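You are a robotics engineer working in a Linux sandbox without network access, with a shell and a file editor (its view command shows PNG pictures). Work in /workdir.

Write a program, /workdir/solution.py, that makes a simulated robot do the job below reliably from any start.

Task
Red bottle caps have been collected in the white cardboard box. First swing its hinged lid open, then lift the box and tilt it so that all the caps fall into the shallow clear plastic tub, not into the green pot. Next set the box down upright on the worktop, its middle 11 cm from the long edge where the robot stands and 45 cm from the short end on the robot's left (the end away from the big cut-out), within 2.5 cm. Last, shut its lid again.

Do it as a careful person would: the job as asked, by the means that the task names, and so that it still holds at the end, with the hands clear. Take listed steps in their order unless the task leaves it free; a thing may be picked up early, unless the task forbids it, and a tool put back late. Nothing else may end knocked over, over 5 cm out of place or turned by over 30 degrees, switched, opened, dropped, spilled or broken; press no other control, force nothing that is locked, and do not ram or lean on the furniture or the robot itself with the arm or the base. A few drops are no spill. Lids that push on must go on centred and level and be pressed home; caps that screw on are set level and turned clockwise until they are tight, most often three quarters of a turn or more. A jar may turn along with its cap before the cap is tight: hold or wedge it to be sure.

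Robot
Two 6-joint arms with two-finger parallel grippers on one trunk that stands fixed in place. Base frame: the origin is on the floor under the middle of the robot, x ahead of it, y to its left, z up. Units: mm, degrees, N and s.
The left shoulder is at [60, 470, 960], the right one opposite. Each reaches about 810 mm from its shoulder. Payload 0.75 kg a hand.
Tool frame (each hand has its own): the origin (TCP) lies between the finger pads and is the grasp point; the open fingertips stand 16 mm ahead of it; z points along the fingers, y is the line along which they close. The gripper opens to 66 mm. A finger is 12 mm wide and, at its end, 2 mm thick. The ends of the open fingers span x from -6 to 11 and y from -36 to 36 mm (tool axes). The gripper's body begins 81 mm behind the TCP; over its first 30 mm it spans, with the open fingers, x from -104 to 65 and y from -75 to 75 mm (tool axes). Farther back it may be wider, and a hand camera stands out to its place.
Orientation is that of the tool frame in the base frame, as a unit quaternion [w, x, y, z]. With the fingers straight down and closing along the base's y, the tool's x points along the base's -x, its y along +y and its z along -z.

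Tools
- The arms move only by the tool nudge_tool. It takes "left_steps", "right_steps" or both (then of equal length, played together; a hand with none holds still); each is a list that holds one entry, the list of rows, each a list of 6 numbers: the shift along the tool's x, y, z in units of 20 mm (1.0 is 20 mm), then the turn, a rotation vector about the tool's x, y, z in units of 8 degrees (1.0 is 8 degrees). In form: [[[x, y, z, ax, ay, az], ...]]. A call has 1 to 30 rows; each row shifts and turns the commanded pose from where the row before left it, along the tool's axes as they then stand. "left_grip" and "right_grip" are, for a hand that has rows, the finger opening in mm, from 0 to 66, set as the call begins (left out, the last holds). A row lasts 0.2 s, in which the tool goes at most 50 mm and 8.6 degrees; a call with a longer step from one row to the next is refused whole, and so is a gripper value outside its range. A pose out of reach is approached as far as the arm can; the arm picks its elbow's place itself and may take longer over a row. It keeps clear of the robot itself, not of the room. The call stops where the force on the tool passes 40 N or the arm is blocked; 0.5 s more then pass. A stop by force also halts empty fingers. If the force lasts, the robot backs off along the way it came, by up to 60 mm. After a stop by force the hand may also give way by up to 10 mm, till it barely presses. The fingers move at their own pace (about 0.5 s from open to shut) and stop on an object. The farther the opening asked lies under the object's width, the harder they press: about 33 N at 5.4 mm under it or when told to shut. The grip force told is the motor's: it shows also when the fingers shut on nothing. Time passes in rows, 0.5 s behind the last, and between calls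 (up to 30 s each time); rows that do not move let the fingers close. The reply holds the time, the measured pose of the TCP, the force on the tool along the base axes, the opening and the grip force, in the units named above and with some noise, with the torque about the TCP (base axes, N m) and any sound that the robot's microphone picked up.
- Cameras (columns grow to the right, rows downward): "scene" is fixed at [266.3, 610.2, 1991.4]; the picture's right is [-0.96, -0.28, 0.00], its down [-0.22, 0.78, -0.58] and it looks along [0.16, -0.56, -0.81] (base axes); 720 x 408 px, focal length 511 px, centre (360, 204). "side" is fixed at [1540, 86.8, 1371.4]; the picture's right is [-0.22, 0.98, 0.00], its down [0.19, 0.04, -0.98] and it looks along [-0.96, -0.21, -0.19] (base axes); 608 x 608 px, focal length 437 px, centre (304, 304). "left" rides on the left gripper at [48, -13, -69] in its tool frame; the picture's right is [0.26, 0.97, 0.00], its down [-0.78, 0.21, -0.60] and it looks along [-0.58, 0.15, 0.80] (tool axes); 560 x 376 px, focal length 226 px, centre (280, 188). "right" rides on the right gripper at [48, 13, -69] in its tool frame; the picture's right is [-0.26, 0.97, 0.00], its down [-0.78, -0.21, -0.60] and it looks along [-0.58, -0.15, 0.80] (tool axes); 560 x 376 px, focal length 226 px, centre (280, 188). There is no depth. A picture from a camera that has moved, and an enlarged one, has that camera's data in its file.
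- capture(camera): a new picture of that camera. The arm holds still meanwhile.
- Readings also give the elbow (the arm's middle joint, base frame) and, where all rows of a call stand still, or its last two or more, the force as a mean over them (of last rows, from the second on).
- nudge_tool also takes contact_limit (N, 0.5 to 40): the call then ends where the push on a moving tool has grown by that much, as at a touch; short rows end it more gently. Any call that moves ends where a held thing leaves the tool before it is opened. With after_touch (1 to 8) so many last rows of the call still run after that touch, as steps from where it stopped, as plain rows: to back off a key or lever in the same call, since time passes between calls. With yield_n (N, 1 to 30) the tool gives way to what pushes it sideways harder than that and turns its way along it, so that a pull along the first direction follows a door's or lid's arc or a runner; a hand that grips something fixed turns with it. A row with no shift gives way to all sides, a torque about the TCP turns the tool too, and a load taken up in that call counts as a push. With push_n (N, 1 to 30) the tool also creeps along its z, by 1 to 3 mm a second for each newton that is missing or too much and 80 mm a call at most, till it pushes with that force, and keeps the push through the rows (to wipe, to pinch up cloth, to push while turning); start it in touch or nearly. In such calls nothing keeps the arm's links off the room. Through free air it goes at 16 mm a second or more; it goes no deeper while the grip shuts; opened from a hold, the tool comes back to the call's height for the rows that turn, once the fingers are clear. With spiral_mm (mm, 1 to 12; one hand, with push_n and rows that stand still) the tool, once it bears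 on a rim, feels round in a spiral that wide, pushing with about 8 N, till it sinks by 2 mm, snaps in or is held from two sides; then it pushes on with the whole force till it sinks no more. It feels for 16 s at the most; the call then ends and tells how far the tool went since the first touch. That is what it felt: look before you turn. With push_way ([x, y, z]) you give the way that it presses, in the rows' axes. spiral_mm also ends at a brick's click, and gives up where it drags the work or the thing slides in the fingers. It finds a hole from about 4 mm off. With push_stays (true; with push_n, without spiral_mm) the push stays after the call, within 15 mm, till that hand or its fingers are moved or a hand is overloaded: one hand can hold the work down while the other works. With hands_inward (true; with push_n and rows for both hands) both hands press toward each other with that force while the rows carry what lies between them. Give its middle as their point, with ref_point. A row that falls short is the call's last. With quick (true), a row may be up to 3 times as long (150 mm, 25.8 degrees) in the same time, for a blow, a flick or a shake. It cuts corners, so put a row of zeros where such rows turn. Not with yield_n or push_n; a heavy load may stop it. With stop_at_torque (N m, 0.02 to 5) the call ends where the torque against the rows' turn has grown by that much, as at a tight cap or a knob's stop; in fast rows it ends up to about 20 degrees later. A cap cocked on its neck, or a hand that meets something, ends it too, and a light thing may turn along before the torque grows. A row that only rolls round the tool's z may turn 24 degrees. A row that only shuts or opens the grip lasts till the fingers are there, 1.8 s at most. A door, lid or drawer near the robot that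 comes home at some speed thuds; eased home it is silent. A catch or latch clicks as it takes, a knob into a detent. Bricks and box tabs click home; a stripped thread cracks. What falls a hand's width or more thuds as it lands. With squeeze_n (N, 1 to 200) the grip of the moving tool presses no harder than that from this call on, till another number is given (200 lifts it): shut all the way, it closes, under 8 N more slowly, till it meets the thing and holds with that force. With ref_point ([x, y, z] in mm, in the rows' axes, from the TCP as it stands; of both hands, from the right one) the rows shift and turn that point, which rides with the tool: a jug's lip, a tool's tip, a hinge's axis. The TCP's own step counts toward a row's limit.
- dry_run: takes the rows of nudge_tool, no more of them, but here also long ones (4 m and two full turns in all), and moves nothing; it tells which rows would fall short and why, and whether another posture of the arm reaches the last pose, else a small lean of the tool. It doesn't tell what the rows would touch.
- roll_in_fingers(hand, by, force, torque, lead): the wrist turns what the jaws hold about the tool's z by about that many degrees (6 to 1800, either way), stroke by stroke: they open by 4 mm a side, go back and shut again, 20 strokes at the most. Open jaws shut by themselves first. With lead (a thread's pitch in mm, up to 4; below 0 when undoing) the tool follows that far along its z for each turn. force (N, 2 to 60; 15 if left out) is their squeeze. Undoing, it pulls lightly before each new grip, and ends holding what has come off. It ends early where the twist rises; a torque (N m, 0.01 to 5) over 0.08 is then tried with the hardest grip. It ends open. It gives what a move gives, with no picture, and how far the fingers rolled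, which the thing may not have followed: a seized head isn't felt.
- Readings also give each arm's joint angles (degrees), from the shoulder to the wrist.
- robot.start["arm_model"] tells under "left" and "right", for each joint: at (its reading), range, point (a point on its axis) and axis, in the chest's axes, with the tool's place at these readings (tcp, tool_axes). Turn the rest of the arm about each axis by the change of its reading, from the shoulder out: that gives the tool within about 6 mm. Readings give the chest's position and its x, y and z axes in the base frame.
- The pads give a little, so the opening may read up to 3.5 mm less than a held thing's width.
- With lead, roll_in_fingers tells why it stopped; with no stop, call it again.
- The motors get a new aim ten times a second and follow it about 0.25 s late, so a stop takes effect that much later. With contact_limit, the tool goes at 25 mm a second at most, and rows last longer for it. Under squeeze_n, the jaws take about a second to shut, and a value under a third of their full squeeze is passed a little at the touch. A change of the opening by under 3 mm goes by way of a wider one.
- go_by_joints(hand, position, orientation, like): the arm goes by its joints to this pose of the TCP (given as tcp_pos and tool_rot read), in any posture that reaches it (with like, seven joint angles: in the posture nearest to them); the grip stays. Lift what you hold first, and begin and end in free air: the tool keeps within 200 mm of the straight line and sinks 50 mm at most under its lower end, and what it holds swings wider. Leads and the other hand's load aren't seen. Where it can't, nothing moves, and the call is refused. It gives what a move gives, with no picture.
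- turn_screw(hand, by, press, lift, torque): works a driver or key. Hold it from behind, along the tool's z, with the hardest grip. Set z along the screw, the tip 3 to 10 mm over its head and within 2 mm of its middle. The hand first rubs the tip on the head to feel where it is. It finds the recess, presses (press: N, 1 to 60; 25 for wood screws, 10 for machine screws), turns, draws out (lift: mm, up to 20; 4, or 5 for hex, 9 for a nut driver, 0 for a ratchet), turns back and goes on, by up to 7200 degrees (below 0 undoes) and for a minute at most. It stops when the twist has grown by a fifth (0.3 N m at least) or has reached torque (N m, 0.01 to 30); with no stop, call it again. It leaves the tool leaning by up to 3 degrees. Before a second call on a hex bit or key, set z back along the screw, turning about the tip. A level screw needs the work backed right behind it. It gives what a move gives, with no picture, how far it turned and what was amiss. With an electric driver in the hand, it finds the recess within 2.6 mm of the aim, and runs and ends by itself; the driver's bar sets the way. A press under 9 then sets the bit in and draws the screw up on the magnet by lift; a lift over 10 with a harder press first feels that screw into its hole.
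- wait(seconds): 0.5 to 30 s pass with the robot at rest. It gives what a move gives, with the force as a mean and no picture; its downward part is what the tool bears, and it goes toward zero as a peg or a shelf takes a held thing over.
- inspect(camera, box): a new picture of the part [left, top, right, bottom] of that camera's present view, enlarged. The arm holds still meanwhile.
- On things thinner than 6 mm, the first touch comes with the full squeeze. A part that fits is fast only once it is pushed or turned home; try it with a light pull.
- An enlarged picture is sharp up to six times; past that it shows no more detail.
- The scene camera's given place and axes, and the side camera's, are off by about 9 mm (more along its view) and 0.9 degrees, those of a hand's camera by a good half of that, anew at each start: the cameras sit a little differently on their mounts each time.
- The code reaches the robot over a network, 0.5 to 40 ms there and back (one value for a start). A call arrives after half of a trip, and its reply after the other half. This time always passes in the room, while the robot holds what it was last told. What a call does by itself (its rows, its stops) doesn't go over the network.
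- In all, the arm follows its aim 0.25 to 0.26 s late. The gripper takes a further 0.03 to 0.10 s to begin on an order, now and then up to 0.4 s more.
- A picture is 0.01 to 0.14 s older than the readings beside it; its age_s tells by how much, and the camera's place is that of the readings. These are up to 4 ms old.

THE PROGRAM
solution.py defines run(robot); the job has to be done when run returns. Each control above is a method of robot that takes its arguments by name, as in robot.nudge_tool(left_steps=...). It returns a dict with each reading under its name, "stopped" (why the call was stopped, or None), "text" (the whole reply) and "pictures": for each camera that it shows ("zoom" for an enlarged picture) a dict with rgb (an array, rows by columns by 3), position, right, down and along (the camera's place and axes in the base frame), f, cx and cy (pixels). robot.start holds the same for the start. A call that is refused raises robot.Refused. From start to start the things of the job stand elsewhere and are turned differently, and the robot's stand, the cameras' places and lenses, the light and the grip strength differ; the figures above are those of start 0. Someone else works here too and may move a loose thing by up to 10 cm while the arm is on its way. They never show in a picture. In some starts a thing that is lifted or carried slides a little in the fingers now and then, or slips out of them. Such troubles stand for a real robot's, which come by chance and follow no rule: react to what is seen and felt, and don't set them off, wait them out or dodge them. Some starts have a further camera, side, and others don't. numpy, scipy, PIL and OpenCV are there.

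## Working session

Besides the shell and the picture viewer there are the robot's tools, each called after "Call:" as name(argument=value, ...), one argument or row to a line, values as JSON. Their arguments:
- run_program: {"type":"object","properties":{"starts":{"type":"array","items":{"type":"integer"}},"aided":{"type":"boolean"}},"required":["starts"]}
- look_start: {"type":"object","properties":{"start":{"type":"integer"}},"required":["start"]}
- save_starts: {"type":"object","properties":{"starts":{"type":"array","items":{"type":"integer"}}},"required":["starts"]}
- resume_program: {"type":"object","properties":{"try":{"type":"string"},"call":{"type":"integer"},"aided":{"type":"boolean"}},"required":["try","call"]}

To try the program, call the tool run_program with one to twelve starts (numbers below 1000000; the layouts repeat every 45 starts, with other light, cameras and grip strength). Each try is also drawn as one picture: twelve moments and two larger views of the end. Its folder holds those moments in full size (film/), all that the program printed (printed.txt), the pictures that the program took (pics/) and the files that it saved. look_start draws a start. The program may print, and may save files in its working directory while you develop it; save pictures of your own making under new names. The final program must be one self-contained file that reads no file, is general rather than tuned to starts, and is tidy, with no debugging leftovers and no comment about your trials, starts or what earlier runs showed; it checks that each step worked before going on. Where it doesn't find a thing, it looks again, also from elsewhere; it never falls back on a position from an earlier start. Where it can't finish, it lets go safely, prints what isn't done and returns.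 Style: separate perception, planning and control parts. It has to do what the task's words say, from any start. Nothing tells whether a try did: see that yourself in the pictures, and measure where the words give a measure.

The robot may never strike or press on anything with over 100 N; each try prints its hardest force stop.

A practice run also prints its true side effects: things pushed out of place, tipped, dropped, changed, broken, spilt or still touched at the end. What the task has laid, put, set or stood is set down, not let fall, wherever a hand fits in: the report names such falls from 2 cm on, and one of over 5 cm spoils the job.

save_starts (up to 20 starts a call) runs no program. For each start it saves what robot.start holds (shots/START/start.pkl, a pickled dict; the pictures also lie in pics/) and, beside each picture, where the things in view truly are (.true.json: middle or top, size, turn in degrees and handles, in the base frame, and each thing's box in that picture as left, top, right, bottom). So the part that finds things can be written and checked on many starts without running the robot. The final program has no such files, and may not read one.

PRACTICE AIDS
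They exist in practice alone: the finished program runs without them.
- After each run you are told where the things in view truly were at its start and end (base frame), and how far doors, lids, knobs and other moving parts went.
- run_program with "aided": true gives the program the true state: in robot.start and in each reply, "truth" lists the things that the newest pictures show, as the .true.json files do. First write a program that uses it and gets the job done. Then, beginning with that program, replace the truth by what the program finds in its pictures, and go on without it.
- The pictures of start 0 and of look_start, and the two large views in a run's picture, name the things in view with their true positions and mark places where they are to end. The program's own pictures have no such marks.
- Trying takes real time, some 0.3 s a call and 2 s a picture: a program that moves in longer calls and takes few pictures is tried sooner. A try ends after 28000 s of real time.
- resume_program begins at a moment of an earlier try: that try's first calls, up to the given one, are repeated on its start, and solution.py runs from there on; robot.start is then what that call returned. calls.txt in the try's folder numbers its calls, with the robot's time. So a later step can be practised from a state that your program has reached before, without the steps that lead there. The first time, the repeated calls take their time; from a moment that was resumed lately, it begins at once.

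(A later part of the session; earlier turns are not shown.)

View /workdir/v/a.png

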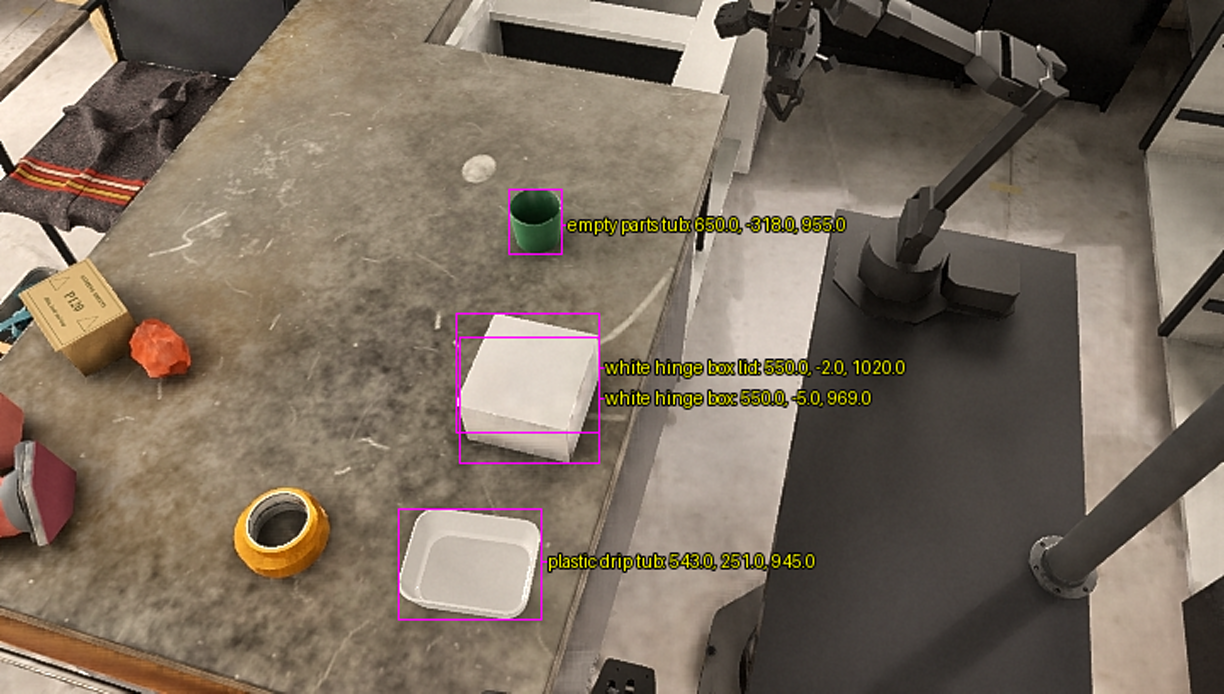

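```bash
cd /workdir && ls -la . src && cat src/a_head.py
```

```text
.:
total 244
drwxr-xr-x  8 agent agent  4096 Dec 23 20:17 .
drwxr-xr-x 22 root  root   4096 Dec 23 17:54 ..
-rw-r--r--  1 agent agent  1538 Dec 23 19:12 e1.py
-rw-r--r--  1 agent agent  1466 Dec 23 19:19 e2.py
-rw-r--r--  1 agent agent  2143 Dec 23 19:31 e3.py
-rw-r--r--  1 agent agent  2724 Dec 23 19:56 e4.py
-rw-r--r--  1 agent agent  1432 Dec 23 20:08 e5.py
-rw-r--r--  1 agent agent  1007 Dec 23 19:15 g.py
-rw-r--r--  1 agent agent  3968 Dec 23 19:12 lab.py
-rw-r--r--  1 agent agent   947 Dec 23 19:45 lab2.py
drwxr-xr-x  2 agent agent  4096 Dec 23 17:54 pics
-rw-r--r--  1 agent agent 55543 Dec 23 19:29 res.pkl
drwxr-xr-x 27 agent agent  4096 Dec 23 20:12 runs
-rw-r--r--  1 agent agent   995 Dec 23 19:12 sheet.py
drwxr-xr-x 62 agent agent  4096 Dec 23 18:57 shots
-rw-r--r--  1 agent agent 43893 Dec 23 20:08 solution.py
drwxr-xr-x  2 agent agent  4096 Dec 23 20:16 src
drwxr-xr-x  3 agent agent  4096 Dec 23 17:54 start0
-rw-r--r--  1 agent agent   501 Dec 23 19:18 t1.py
-rw-r--r--  1 agent agent  1317 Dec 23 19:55 t10.py
-rw-r--r--  1 agent agent   722 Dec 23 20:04 t11.py
-rw-r--r--  1 agent agent   604 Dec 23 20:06 t12.py
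-rw-r--r--  1 agent agent   425 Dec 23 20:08 t13.py
-rw-r--r--  1 agent agent   907 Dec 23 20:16 t14.py
-rw-r--r--  1 agent agent  1589 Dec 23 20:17 t15.py
-rw-r--r--  1 agent agent  1542 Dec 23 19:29 t2.py
-rw-r--r--  1 agent agent  2356 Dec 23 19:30 t3.py
-rw-r--r--  1 agent agent  1148 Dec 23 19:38 t4.py
-rw-r--r--  1 agent agent   917 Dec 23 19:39 t5.py
-rw-r--r--  1 agent agent  3045 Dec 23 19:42 t6.py
-rw-r--r--  1 agent agent   184 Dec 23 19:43 t7.py
-rw-r--r--  1 agent agent   818 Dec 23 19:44 t8.py
-rw-r--r--  1 agent agent   977 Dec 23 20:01 t9.py
-rw-r--r--  1 agent agent  1083 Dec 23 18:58 tab.py
-rw-r--r--  1 agent agent   889 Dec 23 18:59 util.py
drwxr-xr-x  2 agent agent  4096 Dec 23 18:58 v
-rw-r--r--  1 agent agent   903 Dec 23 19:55 ws.py

src:
total 80
drwxr-xr-x 2 agent agent  4096 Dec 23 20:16 .
drwxr-xr-x 8 agent agent  4096 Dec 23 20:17 ..
-rw-r--r-- 1 agent agent  4371 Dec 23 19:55 a_head.py
-rw-r--r-- 1 agent agent 14200 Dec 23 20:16 b_see.py
-rw-r--r-- 1 agent agent  8646 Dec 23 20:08 c_arm.py
-rw-r--r-- 1 agent agent  9984 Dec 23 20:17 c_rig.py
-rw-r--r-- 1 agent agent  5031 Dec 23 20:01 d_plan.py
-rw-r--r-- 1 agent agent  4971 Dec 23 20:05 e_lid.py
-rw-r--r-- 1 agent agent  4619 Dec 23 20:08 f_control.py
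"""Open the box, pour the caps into the tub, set the box down at its place and shut it.

Parts: geometry, perception, planning, control and the job itself. Units: mm and degrees.
"""
import collections
import functools
import itertools

import cv2
import numpy as np
from scipy.optimize import least_squares
from scipy.spatial.transform import Rotation

TABLE_Z = 920.0
BOX_HALF, BOX_HEIGHT, WALL = 75.0, 98.0, 3.0
LID_LENGTH, LID_HALF_THICK, HINGE_Z, LID_OPEN = 156.0, 1.5, 100.0, 150.0
TUB_RIM, TUB_FOOT, TUB_HEIGHT = (80.0, 60.0, 25.0), (68.0, 48.0, 18.0), 50.0
FROM_LONG_EDGE, FROM_SHORT_END = 110.0, 450.0
HANDS = ("right", "left")
UP = np.array([0.0, 0.0, 1.0])


class Trouble(Exception):
    """A step could not be done."""


# ---------------------------------------------------------------- geometry

def unit(v):
    v = np.asarray(v, float)
    return v / np.linalg.norm(v, axis=-1, keepdims=True)


def turn(axis, degrees):
    """Rotation matrices about the axis 0, 1 or 2; degrees may be an array."""
    a = np.radians(degrees)
    i, j = (axis + 1) % 3, (axis + 2) % 3
    R = np.zeros(np.shape(a) + (3, 3))
    R[..., axis, axis] = 1
    R[..., i, i] = R[..., j, j] = np.cos(a)
    R[..., j, i] = np.sin(a)
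    R[..., i, j] = -np.sin(a)
    return R


def rotation(vector):
    return Rotation.from_rotvec(vector, degrees=True).as_matrix()


def rotation_vector(R):
    return Rotation.from_matrix(R).as_rotvec(degrees=True)


def pose(R=None, p=(0, 0, 0)):
    R = np.eye(3) if R is None else R
    T = np.zeros(np.broadcast_shapes(R.shape[:-2], np.shape(p)[:-1]) + (4, 4))
    T[..., :3, :3], T[..., :3, 3], T[..., 3, 3] = R, p, 1
    return T


def inverse(T):
    Rt = np.swapaxes(T[..., :3, :3], -1, -2)
    return pose(Rt, -(Rt @ T[..., :3, 3:])[..., 0])


def apply(T, points):
    """Points (n, 3) or one point through one pose, or points (n, 3) through a stack of poses."""
    moved = np.asarray(points, float) @ np.swapaxes(T[..., :3, :3], -1, -2)
    return moved + (T[:3, 3] if T.ndim == 2 else T[..., None, :3, 3])


def shifted(T, by):
    return pose(T[..., :3, :3], T[..., :3, 3] + by)


def on_table(x, y, yaw):
    x, y, yaw = np.broadcast_arrays(x, y, yaw)
    return pose(turn(2, yaw), np.stack([x, y, np.full(x.shape, TABLE_Z)], -1))


def heading(T):
    return np.degrees(np.arctan2(T[1, 0], T[0, 0]))


def axes_from(z, y):
    """Axes with the given z and with y as near to the given one as can be."""
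    z = unit(z)
    x = unit(np.cross(y, z))
    return np.stack([x, np.cross(z, x), z], -1)


def between(A, B, mm, degrees):
    """Poses from just after A up to B, in steps no longer than given."""
    spin = rotation_vector(A[:3, :3].T @ B[:3, :3])
    shift = B[:3, 3] - A[:3, 3]
    n = max(1, int(np.ceil(max(np.linalg.norm(shift) / mm, np.linalg.norm(spin) / degrees))))
    part = np.arange(1, n + 1)[:, None] / n
    return pose(A[:3, :3] @ rotation(part * spin), A[:3, 3] + part * shift)


def lid_pose(angle):
    """The lid's frame in the box's. The box's x runs from the hinge to the lip, its z up from its foot."""
    return pose(turn(1, -np.asarray(angle, float)), (-BOX_HALF, 0, HINGE_Z))


class Block:
    """A cuboid between two corners of its own frame."""

    def __init__(self, frame, low, high):
        self.frame, self.low, self.high = frame, np.array(low, float), np.array(high, float)

    def distance(self, points):
        """Signed distance of points; below zero inside."""
        local = (points - self.frame[:3, 3]) @ self.frame[:3, :3]
        out = np.maximum(self.low - local, local - self.high)
        return np.linalg.norm(np.maximum(out, 0), axis=-1) + np.minimum(out.max(-1), 0)

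    def hides(self, eye, points, shrink=0.4):
        """Which points lie behind this block, seen from the eye."""
        back = inverse(self.frame)
        start = apply(back, eye)
        ray = apply(back, points) - start + 1e-9
        a, b = (self.low + shrink - start) / ray, (self.high - shrink - start) / ray
        enter, leave = np.minimum(a, b).max(-1), np.maximum(a, b).min(-1)
        return (enter < leave) & (enter < 1) & (leave > 0)


def body_block(box):
    return Block(box, (-BOX_HALF, -BOX_HALF, 0), (BOX_HALF, BOX_HALF, BOX_HEIGHT))


def lid_block(box, angle):
    return Block(box @ lid_pose(angle), (0, -BOX_HALF, -LID_HALF_THICK), (LID_LENGTH, BOX_HALF, LID_HALF_THICK))
```

```bash
cd /workdir && cat src/b_see.py
```

```text
# ---------------------------------------------------------------- perception: pictures and edge models

def sample(image, uv):
    """Bilinear values of an image at pixel places of any shape."""
    flat = uv.reshape(-1, 2).astype(np.float32) - 0.5
    count, width = len(flat), 1024
    grid = np.zeros((count // width + 1, width, 2), np.float32)
    grid.reshape(-1, 2)[:count] = flat
    values = cv2.remap(image, grid, None, cv2.INTER_LINEAR, borderMode=cv2.BORDER_REPLICATE)
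    return values.reshape((-1,) + image.shape[2:])[:count].reshape(uv.shape[:-1] + image.shape[2:])


class View:
    """A picture with its camera's pose, as given and as corrected, and a mask of what the arms hide."""

    def __init__(self, picture, camera=None, read_angles=None, gaps=None):
        self.rgb, self.camera, self.read_angles, self.gaps = np.asarray(picture["rgb"]), camera, read_angles, gaps
        axes = np.stack([picture["right"], picture["down"], picture["along"]], -1)
        self.pose = self.given = pose(Rotation.from_matrix(axes).as_matrix(), np.asarray(picture["position"], float))
        self.mask = np.zeros(self.rgb.shape[:2], np.float32)
        self.f, self.centre = picture["f"], np.array([picture["cx"], picture["cy"]])
        self.size = np.array(self.rgb.shape[1::-1])
        self.white = np.log(self.rgb.astype(np.float32).mean(2) + 25)
        self._slopes = {}

    def project(self, points, camera=None):
        camera = self.pose if camera is None else camera
        local = (points - camera[:3, 3]) @ camera[:3, :3]
        return self.centre + self.f * local[..., :2] / np.maximum(local[..., 2:], 1.0)

    def on_plane(self, uv, z):
        ray = np.concatenate([(uv - self.centre) / self.f, np.ones(np.shape(uv)[:-1] + (1,))], -1) @ self.pose[:3, :3].T
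        return self.pose[:3, 3] + ray * ((z - self.pose[2, 3]) / ray[..., 2:])

    def shows(self, uv, margin=2):
        return ((uv > margin) & (uv < self.size - margin)).all(-1) & (sample(self.mask, uv) < 0.5)

    def hide_hull(self, points):
        """Mask the hull of these points."""
        if ((points - self.pose[:3, 3]) @ self.pose[:3, 2]).min() > 0:
            cv2.fillConvexPoly(self.mask, cv2.convexHull(np.clip(self.project(points), -9000, 9000).astype(np.int32)), 1.0)

    def hide_balls(self, centres, radii):
        for centre, radius in zip(centres, radii):
            depth = (centre - self.pose[:3, 3]) @ self.pose[:3, 2]
            if depth > 2 * radius:
                place = np.clip(self.project(centre), -9000, 9000).astype(int)
                cv2.circle(self.mask, tuple(place.tolist()), int(self.f * radius / depth) + 1, 1.0, -1)

    def pixels_per_mm(self, point):
        return self.f / np.linalg.norm(point - self.pose[:3, 3])

    def slope(self, blur):
        """The brightness gradient, scaled so that a sharp step gives its height."""
        if blur not in self._slopes:
            soft = cv2.GaussianBlur(self.white, (0, 0), blur)
            gradient = np.stack([cv2.Sobel(soft, -1, 1, 0), cv2.Sobel(soft, -1, 0, 1)], -1)
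            self._slopes[blur] = gradient * np.float32(2.5 * np.hypot(blur, 0.8) / 8)
        return self._slopes[blur]


class Edges:
    """Points on a thing's edges, each with the edge's way and the normals of the two faces that meet there."""

    def __init__(self, rows, blocks=()):
        self.rows, self.blocks = np.asarray(rows, float), blocks
        self.points, self.ways, self.face_a, self.face_b = np.swapaxes(self.rows, 0, 1)

    def seen(self, eye):
        """For an eye (or a stack of eyes) in the thing's frame: which points are in sight, and which on the outline."""
        sight = unit(eye[..., None, :] - self.points)
        a, b = (sight * self.face_a).sum(-1) > 0.01, (sight * self.face_b).sum(-1) > 0.01
        visible = a | b
        for block in self.blocks:
            visible &= ~block.hides(eye, self.points)
        return visible, a ^ b

    def in_picture(self, view, frame):
        """Pixel places of the points, and the outward normals of the edges there."""
        uv = view.project(apply(frame, self.points))
        way = view.project(apply(frame, self.points + self.ways)) - uv
        out = view.project(apply(frame, self.points + self.face_a + self.face_b)) - uv
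        normal = unit(way[..., ::-1] * [1, -1] + 1e-9)
        return uv, normal * np.where((normal * out).sum(-1, keepdims=True) < 0, -1, 1)


def block_edges(block, step):
    rows = []
    for along in range(3):
        i, j = (along + 1) % 3, (along + 2) % 3
        length = block.high[along] - block.low[along]
        if length < 20:
            continue
        for side_i, side_j in itertools.product((-1, 1), repeat=2):
            for t in np.linspace(4, length - 4, max(2, round(length / step))):
                row = np.zeros((4, 3))
                row[0] = block.low
                row[0, along] += t
                row[0, i] = block.high[i] if side_i > 0 else block.low[i]
                row[0, j] = block.high[j] if side_j > 0 else block.low[j]
                row[1, along], row[2, i], row[3, j] = 1, side_i, side_j
                rows.append(row)
    rows = np.array(rows) @ block.frame[:3, :3].T
    rows[:, 0] += block.frame[:3, 3]
    return rows


@functools.cache
def box_edges(angle, step=6.0):
    """The box with its lid at this angle."""
    body, lid = body_block(np.eye(4)), lid_block(np.eye(4), angle)
    walls, cover = block_edges(body, step), block_edges(lid, step)
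    if angle < 5:
        walls = walls[walls[:, 0, 2] < BOX_HEIGHT - 1]
    else:
        walls = walls[(walls[:, 0, 2] < BOX_HEIGHT - 1) | (walls[:, 0, 0] > 1 - BOX_HALF)]
        cover = cover[apply(inverse(lid.frame), cover[:, 0])[:, 0] > 1]
    return Edges(np.concatenate([walls, cover]), (body, lid))


@functools.cache
def plain_box_edges(step):
    """The shut box without its lip, the same from all four sides."""
    return Edges(block_edges(Block(np.eye(4), (-BOX_HALF, -BOX_HALF, 0), (BOX_HALF, BOX_HALF, HINGE_Z + LID_HALF_THICK)), step))


@functools.cache
def tub_edges(step):
    rows = []
    lean = (TUB_RIM[0] - TUB_FOOT[0]) / TUB_HEIGHT
    for (a, b, radius), z, cap in ((TUB_RIM, TUB_HEIGHT, UP), (TUB_FOOT, 0.0, -UP)):
        ring = []
        for quarter, (sx, sy) in enumerate(((1, 1), (-1, 1), (-1, -1), (1, -1))):
            for angle in np.linspace(90 * quarter, 90 * quarter + 90, 10):
                ring.append(np.array([sx * (a - radius), sy * (b - radius), z]) + turn(2, angle)[:, 0] * radius)
        ring = np.array(ring + ring[:1])
        run = np.concatenate([[0], np.cumsum(np.linalg.norm(np.diff(ring, axis=0), axis=1))])
        for s in np.arange(0.5, run[-1] - 0.5, step):
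            here, ahead = (np.array([np.interp(t, run, c) for c in ring.T]) for t in (s, s + 0.5))
            way = unit(ahead - here)
            rows.append([here, way, cap, unit(np.cross(way, UP) - lean * UP)])
    return Edges(rows)


def edge_support(view, edges, frames, blur, full=0.15):
    """How well the picture bears out the edges at each of a stack of frames, from 0 to 1."""
    if edges.blocks:
        visible, outline = map(np.array, zip(*(edges.seen(apply(inverse(T), view.pose[:3, 3])) for T in frames)))
    else:
        visible, outline = edges.seen(apply(inverse(frames), view.pose[None, :3, 3])[:, 0])
    uv, normal = edges.in_picture(view, frames)
    slope = sample(view.slope(blur), uv)
    fall = -(slope * normal).sum(-1)
    lengthwise = np.abs(slope[..., 0] * normal[..., 1] - slope[..., 1] * normal[..., 0])
    strength = np.where(outline & (fall < 0), 0.4, 1.0) * np.tanh(np.maximum(np.abs(fall) - lengthwise, 0) / full)
    weight = visible * np.where(outline, 1.0, 0.5)
    return (strength * weight * view.shows(uv)).sum(-1) / weight.sum(-1)


def match_edges(view, edges, frame, reach):
    """For each edge point in sight: where the picture has its edge, within reach pixels across it."""
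    visible, outline = edges.seen(apply(inverse(frame), view.pose[:3, 3]))
    uv, normal = edges.in_picture(view, frame)
    keep = visible & view.shows(uv, 4)
    uv, normal, outline = uv[keep], normal[keep], outline[keep]
    across = np.arange(-reach - 1, reach + 1.01, 0.5)
    way = normal[:, ::-1] * [1, -1]
    places = uv[:, None, None] + across[:, None, None] * normal[:, None, None] + np.arange(-3, 4, 1.5)[:, None] * way[:, None, None]
    slope = sample(view.slope(1.0), places).mean(2)
    fall = -(slope * normal[:, None]).sum(-1)
    height = np.maximum(np.abs(fall) - np.abs((slope * way[:, None]).sum(-1)), 0)
    height *= np.where(outline[:, None] & (fall < 0), 0.4, 1.0)
    height *= view.shows(places[:, :, 2])
    peak = np.zeros_like(height, bool)
    peak[:, 1:-1] = (height[:, 1:-1] > height[:, :-2]) & (height[:, 1:-1] >= height[:, 2:])
    merit = peak * np.sqrt(np.minimum(height, 0.5)) * np.exp(-0.7 * (across / reach) ** 2)
    best, row = np.clip(merit.argmax(1), 1, len(across) - 2), np.arange(len(uv))
    before, top, after = height[row, best - 1], height[row, best], height[row, best + 1]
    offset = across[best] + np.clip(0.25 * (after - before) / np.maximum(2 * top - before - after, 1e-6), -0.5, 0.5)
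    weight = np.tanh(top / 0.1) * (merit.max(1) > 0) * np.where(outline, 1.0, 0.5)
    return edges.points[keep], uv + offset[:, None] * normal, normal, weight


def fit_edges(sights, expected, spread, reaches, start=None):
    """Fit numbers, each expected within about its spread, to sights (view, edges, place), place(numbers) being a frame.

    reaches are the widths searched in turn, in mm. Gives the numbers and, for each sight, the share of edges met.
    """
    numbers, prior = np.array(expected if start is None else start, float), 1 / np.square(spread)
    for reach in reaches:
        matches = []
        for view, edges, place in sights:
            pixels = reach * view.pixels_per_mm(apply(place(numbers), (0, 0, 50)))
            matches.append((view, place, max(0.7, 0.25 * pixels), *match_edges(view, edges, place(numbers), max(2.0, pixels))))

        def misses(x):
            return np.concatenate([((view.project(apply(place(x), points)) - found) * normal).sum(-1) / scale
                                   for view, place, scale, points, found, normal, _ in matches])

        weight, miss = np.concatenate([m[-1] for m in matches]), misses(numbers)
        jacobian = np.stack([(misses(numbers + d) - miss) / 0.01 for d in 0.01 * np.eye(len(numbers))], -1)
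        for _ in range(6):
            trust = 0.15 * weight / (1 + miss ** 2)
            numbers = numbers - np.linalg.solve(jacobian.T @ (trust[:, None] * jacobian) + np.diag(prior),
                                                jacobian.T @ (trust * miss) + prior * (numbers - expected))
            miss = misses(numbers)
    met = np.split(weight / (1 + miss ** 2), np.cumsum([len(m[-1]) for m in matches])[:-1])
    return numbers, np.array([share.sum() / (len(share) + 10) for share in met])


def standing(numbers):
    return on_table(*numbers[:3])


def displaced(numbers):
    return pose(rotation(numbers[3:6]), numbers[:3])


# ---------------------------------------------------------------- perception: finding the things

def pale_spots(view, z, step, size):
    """Places of the work area at this height where the picture is pale and colourless, with how pale it is."""
    x, y = np.meshgrid(np.arange(230.0, 800.0, step), np.arange(-520.0, 520.0, step))
    spots = np.stack([x.ravel(), y.ravel(), np.full(x.size, z)], -1)
    around = np.array([(i, j, 0) for i in (-size, 0, size) for j in (-size, 0, size)])
    uv = view.project(spots[:, None] + around)
    colour = sample(cv2.GaussianBlur(view.rgb.astype(np.float32), (0, 0), 1.5), uv)
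    inside = view.shows(uv).all(1)
    pale = np.sort(colour.min(-1), 1)[:, 2]
    keep = inside & (pale > 0.6 * np.percentile(pale[inside], 99))
    return spots[keep], pale[keep] / np.percentile(pale[inside], 99)


def search(view, edges, spots, bonus, yaws, count):
    """The best few distinct (x, y, yaw) of a thing that stands on the worktop."""
    scores = np.stack([edge_support(view, edges, on_table(spots[:, 0], spots[:, 1], yaw), 1.5) for yaw in yaws], 1)
    best, found = scores.max(1) + bonus, []
    while len(found) < count and best.max() > 0:
        i = best.argmax()
        found.append((spots[i, 0], spots[i, 1], yaws[scores[i].argmax()]))
        best[np.linalg.norm(spots - spots[i], axis=1) < 20] = 0
    return found


def smoothness(view, frame, half, z):
    """1 for a blank face of this half width at this height of the frame, toward 0 for a patterned one."""
    grid = np.linspace(-half, half, 12)
    uv = view.project(apply(frame, [(a, b, z) for a in grid for b in grid]))
    return float(np.exp(-np.linalg.norm(sample(view.slope(1.5), uv), axis=-1).mean() / 0.06))


def find_shut_box(view):
    """(x, y, yaw but for quarter turns) of the shut box and how sure that is."""
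    spots, pale = pale_spots(view, TABLE_Z + HINGE_Z, 8.0, 45.0)
    fine, found = plain_box_edges(8.0), []
    for start in search(view, plain_box_edges(30.0), spots, 0.3 * pale, np.arange(-45.0, 45.0, 6.0), 6):
        numbers, _ = fit_edges([(view, fine, standing)], start, (15, 15, 8), (8, 5))
        frame = on_table(*numbers)
        found.append((edge_support(view, fine, frame[None], 1.5)[0] + 0.5 * smoothness(view, frame, 60, HINGE_Z), numbers))
    sure, numbers = max(found, key=lambda f: f[0], default=(0.0, None))
    return numbers, sure


def find_tub(view, box, near=None):
    """(x, y, yaw) of the tub and how sure that is."""
    spots, pale = pale_spots(view, TABLE_Z + 25, 7.0, 25.0)
    keep = body_block(box).distance(spots) > 45
    if near is not None:
        keep &= np.linalg.norm(spots[:, :2] - near, axis=1) < 140
    fine, found = tub_edges(6.0), []
    for start in search(view, tub_edges(22.0), spots[keep], 0.2 * pale[keep], np.arange(0.0, 180.0, 9.0), 6):
        numbers, _ = fit_edges([(view, fine, standing)], start, (15, 15, 10), (8, 5))
        found.append((edge_support(view, fine, on_table(*numbers)[None], 1.0)[0], numbers))
    sure, numbers = max(found, key=lambda f: f[0], default=(0.0, None))
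    return numbers, sure
```

```bash
cd /workdir && cat src/c_arm.py src/c_rig.py
```

```text
# ---------------------------------------------------------------- planning: the arm and the room it needs

def read_pose(reply, hand):
    w, x, y, z = reply[hand + "_tool_rot"]
    return pose(Rotation.from_quat([x, y, z, w]).as_matrix(), reply[hand + "_tcp_pos"])


class ArmModel:
    """Six joints with a ball wrist. The true angles are those that the motors read plus fixed offsets."""

    def __init__(self, hand, start):
        model, chest = start["arm_model"][hand], np.array(start["chest position"])
        moving = [0, 1, 3, 4, 5, 6]
        points = np.array(model["point"]) + chest
        self.hand, self.shoulder = hand, points[1]
        self.upper, self.fore = np.linalg.norm(points[3] - points[1]), np.linalg.norm(points[5] - points[3])
        self.tool = np.linalg.norm(np.array(model["tcp"]) + chest - points[5])
        self.outward = np.sign(self.shoulder[1])
        mirror = np.sign(model["axis"][0][2])
        self.signs = np.array([mirror, 1, 1, mirror, 1, mirror])
        self.limits = np.array(model["range"])[moving]
        reach = points[3] - points[1]
        self.kink = np.degrees(np.arctan2(reach[0], reach[2])) - model["at"][1]
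        self.offsets = np.zeros(6)
        self.camera = inverse(read_pose(start, hand)) @ View(start["pictures"][hand]).given

    def links(self, q):
        """Elbow, wrist and tool pose for joint angles (..., 6)."""
        q = np.moveaxis(np.asarray(q, float), -1, 0)
        waist = turn(2, q[0])
        elbow = self.shoulder + self.upper * (waist @ turn(1, q[1] + self.kink))[..., 2]
        forearm = waist @ turn(1, q[1] + q[2])
        wrist = elbow + self.fore * forearm[..., 2]
        R = forearm @ turn(2, q[3]) @ turn(1, q[4]) @ turn(2, q[5])
        return elbow, wrist, pose(R, wrist + self.tool * R[..., 2])

    def tcp(self, q):
        return self.links(q)[2]

    def joints(self, T):
        """Joint angles for tool poses, elbow up and wrist bent forward; NaN out of reach."""
        d = T[..., :3, 3] - self.tool * T[..., :3, 2] - self.shoulder
        cosine = ((d ** 2).sum(-1) - self.upper ** 2 - self.fore ** 2) / (2 * self.upper * self.fore)
        bend = np.arccos(np.where(np.abs(cosine) <= 1, cosine, np.nan))
        lean = np.arctan2(np.hypot(d[..., 0], d[..., 1]), d[..., 2])
        lean = lean - np.arctan2(self.fore * np.sin(bend), self.upper + self.fore * np.cos(bend))
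        waist, lean, bend = np.degrees([np.arctan2(d[..., 1], d[..., 0]), lean, bend])
        M = np.swapaxes(turn(2, waist) @ turn(1, lean + bend), -1, -2) @ T[..., :3, :3]
        wrist = np.degrees([np.arctan2(M[..., 1, 2], M[..., 0, 2]), np.arccos(np.clip(M[..., 2, 2], -1, 1)),
                            np.arctan2(M[..., 2, 1], -M[..., 2, 0])])
        return np.stack([waist, lean - self.kink, bend + self.kink, *wrist], -1)

    def ease(self, q):
        """Degrees to spare before a joint's end, a stretched elbow or a straight wrist."""
        low, high = self.limits[:, 0] + [60, 40, 24, 5, 0, 5], self.limits[:, 1] - [60, 2, 25, 5, 3, 5]
        low[4] = 10
        spare = np.minimum(q - np.maximum(low, low + self.offsets), np.minimum(high, high + self.offsets) - q)
        return np.nan_to_num(spare.min(-1), nan=-99.0)

    def path_ease(self, q):
        """The least ease along paths (..., steps, 6); a jump between steps rules a path out."""
        jump = np.nan_to_num(np.abs(np.diff(q, axis=-2)), nan=999.0).max((-1, -2), initial=0.0)
        return np.where(jump < 50, self.ease(q).min(-1), -99.0)

    def balls(self, q, gap):
        """Centres (..., n, 3) and radii of balls that cover the hand and the arm; the fingers' come first."""
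        elbow, wrist, T = self.links(q)
        hand = hand_balls(gap, self.outward)
        part = np.linspace(0.17, 1, 6)[:, None]
        fore = wrist[..., None, :] + part * (elbow - wrist)[..., None, :]
        upper = elbow[..., None, :] + 0.6 * part * (self.shoulder - elbow)[..., None, :]
        return np.concatenate([apply(T, hand[:, :3]), fore, upper], -2), np.concatenate([hand[:, 3], np.full(12, 38.0)])

    def blocks(self, q):
        """Cuboids round the arm, for the other arm to keep off."""
        elbow, wrist, T = self.links(q)
        limbs = [Block(pose(axes_from(b - a, (0, 1, 0)), a), (-45, -45, -45), (45, 45, np.linalg.norm(b - a)))
                 for a, b in ((self.shoulder, elbow), (elbow, wrist))]
        return limbs + [Block(T, (-125, -78, -240), (68, 78, -65)), Block(T, (-28, -62, -65), (32, 62, 18))]


FINGER_BALLS, TIP = 18, 15.0
MAST = Block(np.eye(4), (-150, -70, 0), (60, 70, 1700))


def hand_balls(gap, outward):
    """(x, y, z, radius) in the tool's frame, from the fingertips back to the wrist."""
    finger = [(2, 1, 10, 5), (2, 4, -2, 8), (-4, 8, -18, 9), (8, 8, -18, 9), (-9, 13, -38, 11), (13, 13, -38, 11),
              (-15, 17, -60, 12), (19, 17, -60, 12), (2, 17, -76, 18)]
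    balls = [(x, side * (y + gap / 2), z, r) for x, y, z, r in finger for side in (-1, 1)]
    balls += [(3, y, -99, 23) for y in (-60, -30, 0, 30, 60)]
    balls += [(-15, 0, -125, 30), (-48, 0, -125, 20), (-75, 0, -122, 28), (-98, 0, -122, 28)]
    balls += [(50, -13 * outward, -78, 18), (0, 0, -160, 38), (0, 0, -200, 40)]
    return np.array(balls, float)


def finger_corners(gap, side):
    """Corners of one finger's hull in the tool's frame."""
    sections = ((TIP, -3.5, 8.5, 0, 2), (-40, -19, 23, 4, 23), (-58, -25, 29, 6, 27))
    return np.array([(x, side * (gap / 2 + y), z) for z, x0, x1, y0, y1 in sections for x in (x0, x1) for y in (y0, y1)])


def tub_block(tub):
    return Block(tub, (-TUB_RIM[0], -TUB_RIM[1], 0), (TUB_RIM[0], TUB_RIM[1], TUB_HEIGHT))


def wall_blocks(box):
    """The four walls: front, left, back, right."""
    return [Block(box @ pose(turn(2, a)), (BOX_HALF - WALL, -BOX_HALF, 0), (BOX_HALF, BOX_HALF, BOX_HEIGHT))
            for a in (0, 90, 180, 270)]


def clearance(centres, radii, blocks, floor=True):
    """The least distance between balls (..., n, 3) and the blocks or the worktop."""
    least = centres[..., 2] - TABLE_Z if floor else np.full(centres.shape[:-1], 999.0)
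    for block in blocks:
        least = np.minimum(least, block.distance(centres))
    return np.nan_to_num((least - radii).min(-1), nan=-99.0)


def strain(margin, scale):
    """The cost of a margin: 1 where it is used up, falling as it grows, and endless where it is overdrawn."""
    return np.where(margin >= 0, np.exp(-np.maximum(margin, 0) / scale), np.inf)


def route(model, start, end, room_along, wanted=25.0):
    """A path between two postures: straight in the joints, or bowed upward as far as the things on the way ask."""
    part = np.linspace(0, 1, int(np.clip(np.abs(end - start).max() / 5, 6, 24)))[:, None]
    line, rise = start + part * (end - start), np.sin(np.pi * part).clip(0) ** 0.6
    ends = room_along(line[[0, -1]])
    need = np.minimum(wanted, np.minimum(ends[0] - 3 + 60 * part[:, 0], ends[1] - 3 + 60 * (1 - part[:, 0])))
    for shoulder, elbow in ((0, 0), (-4, 0), (-8, 0), (-13, 2), (-10, -10), (-20, 5), (-30, 10), (-20, -20), (-45, 15)):
        path = line + rise * (0, shoulder, elbow, 0, 0, 0)
        if model.ease(path).min() >= min(0, model.ease(line).min()) and (room_along(path) >= need).all():
            return path
    return None




def viewpoints(model, target, blocks, distances=(270, 340, 420), rises=(40, 55, 70, 85)):
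    """Postures from which the hand's camera has the target just above the fingertips, and the camera's places."""
    distance, rise, around, roll = np.array(list(itertools.product(distances, rises, range(0, 360, 30), range(0, 360, 30))), float).T
    R = turn(2, around) @ turn(1, 90 + rise) @ turn(2, roll)
    eyes = target - distance[:, None] * R[..., 2]
    q = model.joints(pose(R @ turn(0, -15), eyes) @ inverse(model.camera))
    able = np.flatnonzero((model.ease(q) > 10) & (q[:, 1] > -30))
    centres, radii = model.balls(q[able], 66.0)
    able = able[(clearance(centres, radii, blocks) > 60) & ((centres[:, :-12, 2] - radii[:-12]).min(-1) > TABLE_Z + 150)]
    return q[able], eyes[able]


def spread_out(q, start, count):
    """So many of these postures, as unlike each other as can be, in an order that is short to go through."""
    scaled, chosen, tour = q * (2, 2, 2, 1, 1.5, 0.6), [], [start]
    apart = -np.abs(q - start).sum(-1)
    for _ in range(min(count, len(q))):
        chosen.append(int(apart.argmax()))
        apart = np.min([np.linalg.norm(scaled - scaled[i], axis=1) for i in chosen], axis=0)
    while chosen:
        tour.append(q[chosen.pop(int(np.abs(q[chosen] - tour[-1]).max(-1).argmin()))])
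    return tour[1:]


# ---------------------------------------------------------------- perception: how cameras and joints are off

HAND_SPREAD = (5.0, 5.0, 5.0, 0.5, 0.5, 0.5, 2.5, 0.7, 0.7, 4.0, 4.0, 4.0)
FIXED_SPREAD = (10.0, 10.0, 18.0, 1.0, 1.0, 1.0)


def catch_box(view, box):
    """The frame in which a picture from a poorly known camera shows the shut box, and how well it fits."""
    sideways = np.arange(-15.0, 15.1, 1.5)
    sight = pose(axes_from(apply(box, (0, 0, 50)) - view.pose[:3, 3], view.pose[:3, 1]), view.pose[:3, 3])
    turns = np.array(list(itertools.product(sideways, sideways, (-9, -4.5, 0, 4.5, 9))))
    frames = sight @ pose(rotation(turns)) @ inverse(sight) @ box
    score, fine, found = edge_support(view, plain_box_edges(20.0), frames, 3.0), plain_box_edges(6.0), []
    for _ in range(4):
        best = score.argmax()
        score[np.linalg.norm(turns[:, :2] - turns[best, :2], axis=1) < 2.5] = 0
        numbers, met = fit_edges([(view, fine, lambda n: frames[best] @ displaced(n))], np.zeros(6), (15, 15, 15, 5, 5, 5), (14, 9, 5, 3))
        found.append((frames[best] @ displaced(numbers), met[0]))
    return max(found, key=lambda f: f[1])


class Rig:
    """The errors of each camera's mount, and for a hand's camera also those of its arm's joint readings."""

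    def __init__(self, models, cameras):
        self.models = models
        self.spread = {name: np.array(HAND_SPREAD if name in HANDS else FIXED_SPREAD) for name in cameras}
        self.errors = {name: 0 * spread for name, spread in self.spread.items()}

    def camera_pose(self, view, errors):
        if view.camera not in HANDS:
            return view.given @ displaced(errors)
        true, read = self.models[view.camera].tcp([view.read_angles[view.camera] + errors[6:], view.read_angles[view.camera]])
        return true @ inverse(read) @ view.given @ displaced(errors)

    def correct(self, view):
        """Give a view its camera's true pose and mask the arms in it."""
        view.pose, view.mask = self.camera_pose(view, self.errors[view.camera]), 0 * view.mask
        for hand, model in self.models.items():
            q, gap = view.read_angles[hand] + model.offsets, view.gaps[hand]
            if hand == view.camera:
                for side in (-1, 1):
                    corners = finger_corners(gap, side)[:, None] + 4 * np.concatenate([np.eye(3), -np.eye(3)])
                    view.hide_hull(apply(model.tcp(q), corners.reshape(-1, 3)))
            else:
                centres, radii = model.balls(q, gap)
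                view.hide_balls(centres, radii + 10)
        return view

    def adjust(self, views, box, tub):
        """Learn the errors from views of the shut box and the tub; gives both (x, y, yaw) and the views that fit."""
        names, ends = list(self.errors), 6 + np.cumsum([len(e) for e in self.errors.values()])
        expected = np.concatenate([box, tub, *(0 * e for e in self.errors.values())])
        spread = np.concatenate([[60, 60, 8] * 2, *self.spread.values()])
        corners = np.array(list(itertools.product((-BOX_HALF, BOX_HALF), (-BOX_HALF, BOX_HALF), (0, BOX_HEIGHT))))

        def camera(view, x):
            end = ends[names.index(view.camera)]
            return self.camera_pose(view, x[end - len(self.errors[view.camera]):end])

        def placer(view, first):
            return lambda x: view.pose @ inverse(camera(view, x)) @ standing(x[first:])

        def adopt(x):
            self.errors = dict(zip(names, np.split(x[6:], ends[:-1] - 6)))
            for hand, model in self.models.items():
                model.offsets = self.errors[hand][6:]
            for view in views:
                self.correct(view)

        caught = [(view, *catch_box(view, standing(box))) for view in views if view.shows(view.project(apply(standing(box), corners))).sum() > 3]
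        caught = [(view, view.project(apply(frame, corners)), view.pixels_per_mm(frame[:3, 3])) for view, frame, met in caught if met > 0.2]

        def corner_misses(x):
            misses = [(view.project(apply(standing(x), corners), camera(view, x)) - uv).ravel() / (2 * k) for view, uv, k in caught]
            return np.concatenate([m / (1 + (m ** 2).mean() / 4) ** 0.35 for m in misses] + [(x - expected) / spread])

        x = least_squares(corner_misses, expected, x_scale=spread, max_nfev=25).x
        adopt(x)
        x[3:6] = locate_tub(views, x[3:6] + np.append(x[:2] - box[:2], 0), 40)[0]
        sights = [(view, plain_box_edges(6.0), placer(view, 0)) for view in views]
        sights += [(view, tub_edges(8.0), placer(view, 3)) for view in views]
        x, _ = fit_edges(sights, expected, spread, (6, 4), x)
        adopt(x)
        x[:3] = hinge_side(views, x[:3])[0]
        expected[2] = x[2]
        sights[:len(views)] = [(view, box_edges(0.0), placer(view, 0)) for view in views]
        x, met = fit_edges(sights, expected, spread, (3, 2), x)
        adopt(x)
        return x[:3], x[3:6], met.reshape(2, -1)


def hinge_side(views, box):
    """The box's (x, y, yaw) with the quarter turn for which the lid's lip fits best, and its lead over the next."""
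    fits = []
    for quarter in range(4):
        numbers, met = fit_edges([(view, box_edges(0.0), standing) for view in views], box + (0, 0, 90 * quarter), (1, 1, 0.5), (3,))
        fits.append((met.mean(), numbers))
    fits.sort(key=lambda f: -f[0])
    return fits[0][1], fits[0][0] / max(fits[1][0], 1e-6) - 1


def locate(views, edges, coarse, near, within, yaws):
    """(x, y, yaw) of a thing that stands within so far of a place, and the share of its edges met in each view."""
    steps = np.arange(-within, within + 1.0, 6.0)
    tries = near + np.array([t for t in itertools.product(steps, steps, yaws) if np.hypot(*t[:2]) <= within + 3])
    score = sum(edge_support(view, coarse, on_table(*tries.T), float(np.ceil(2 * view.pixels_per_mm(standing(near)[:3, 3])))) for view in views)
    found = []
    for _ in range(3):
        best = tries[score.argmax()]
        score[np.linalg.norm(tries - best, axis=1) < 14] = -1
        found.append(fit_edges([(view, edges, standing) for view in views], best, (10, 10, 6), (8, 5, 3)))
    return max(found, key=lambda f: f[1].sum())


def locate_tub(views, near, within):
    return locate(views, tub_edges(6.0), tub_edges(22.0), near, within, (-8, 0, 8))


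# ---------------------------------------------------------------- perception: the worktop and what else is on it

def from_above(view, points, blocks):
    """The picture's colours at these points, and where it really shows them."""
    uv = view.project(points)
    seen = view.shows(uv, 3) & ((points - view.pose[:3, 3]) @ view.pose[:3, 2] > 50)
    for block in blocks:
        seen &= ~block.hides(view.pose[:3, 3], points, shrink=-6.0)
    return sample(view.rgb, uv).astype(np.float32), seen


def edge_profile(views, axis, places, stretch, blocks):
    """For each place along a base axis: how clearly the views agree on a straight edge there, at the worktop's height."""
    points = np.full((len(places), len(stretch), 3), TABLE_Z)
    points[..., axis], points[..., 1 - axis] = places[:, None], stretch
    outward, evidence, looks = np.sign(places[-1] - places[0]), np.zeros(len(places)), np.zeros(len(places))
    for view in views:
        colour, seen = from_above(view, points, blocks)
        colour = np.log(colour + 20)
        tint = colour - colour.mean(-1, keepdims=True)
        soft = cv2.blur(cv2.GaussianBlur(colour + 2 * tint, (0, 0), 1.5), (25, 1))
        step = np.linalg.norm(np.roll(soft, 2, 0) - np.roll(soft, -2, 0), axis=-1)
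        seen = cv2.erode(seen.astype(np.uint8), np.ones((11, 25), np.uint8))
        weight = np.where(outward * (places - view.pose[axis, 3]) > 0, 1.0, 0.5)
        evidence += weight * (np.tanh(step / 0.25) * seen).sum(1)
        looks += weight * seen.sum(1)
    profile = evidence / (looks + 0.5 * len(stretch))
    profile[:3] = profile[-3:] = profile[3]
    return profile


def find_edge(views, axis, start, end, stretch, blocks):
    """The first straight edge of the worktop on the way from start to end along a base axis, and how much it stands out."""
    places = np.arange(start, end, 1.5 * np.sign(end - start))
    profile = edge_profile(views, axis, places, np.arange(*stretch, 2.0), blocks)
    rise = profile - cv2.morphologyEx(profile[:, None], cv2.MORPH_OPEN, np.ones((13, 1), np.uint8))[:, 0]
    first = np.flatnonzero(rise > 0.6 * rise.max())[0]
    peak = first + int(profile[first:first + 6].argmax())
    return places[peak], rise[peak]


def find_worktop(views, box, tub):
    """x of the worktop's near edge, y of its left end, and how clear the fainter of the two is."""
    blocks, (x, y) = [body_block(box), tub_block(tub)], tub[:2, 3]
    near, clear = find_edge(views, 0, min(x, box[0, 3]), 150.0, (min(y, box[1, 3]) - 250, y + 50), blocks)
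    left, clear_too = find_edge(views, 1, max(y, box[1, 3]), 750.0, (near + 10, near + 420), blocks)
    return near, left, min(clear, clear_too)


def find_coloured_things(views, near, left, blocks):
    """Blocks round the strongly coloured things on the worktop, such as the pot."""
    xs, ys = np.arange(near + 10, 900.0, 6.0), np.arange(-750.0, left - 10, 6.0)
    points = np.stack([*np.meshgrid(xs, ys, indexing="ij"), np.full((len(xs), len(ys)), TABLE_Z + 30)], -1)
    votes, looks = np.zeros((2, len(xs), len(ys)))
    for view in views:
        colour, seen = from_above(view, points, blocks)
        vivid = (np.ptp(colour, axis=-1) / (colour.max(-1) + 25) > 0.36).astype(np.uint8)
        votes += seen * cv2.morphologyEx(vivid, cv2.MORPH_CLOSE, np.ones((9, 9), np.uint8))
        looks += seen
    count, _, stats, _ = cv2.connectedComponentsWithStats(((votes > 0.7 * looks) & (looks > 0)).astype(np.uint8))
    return [Block(np.eye(4), (xs[i] - 5, ys[j] - 5, TABLE_Z), (xs[i + rows - 1] + 5, ys[j + columns - 1] + 5, TABLE_Z + 72))
            for j, i, columns, rows, area in stats[1:] if area > 40]
```

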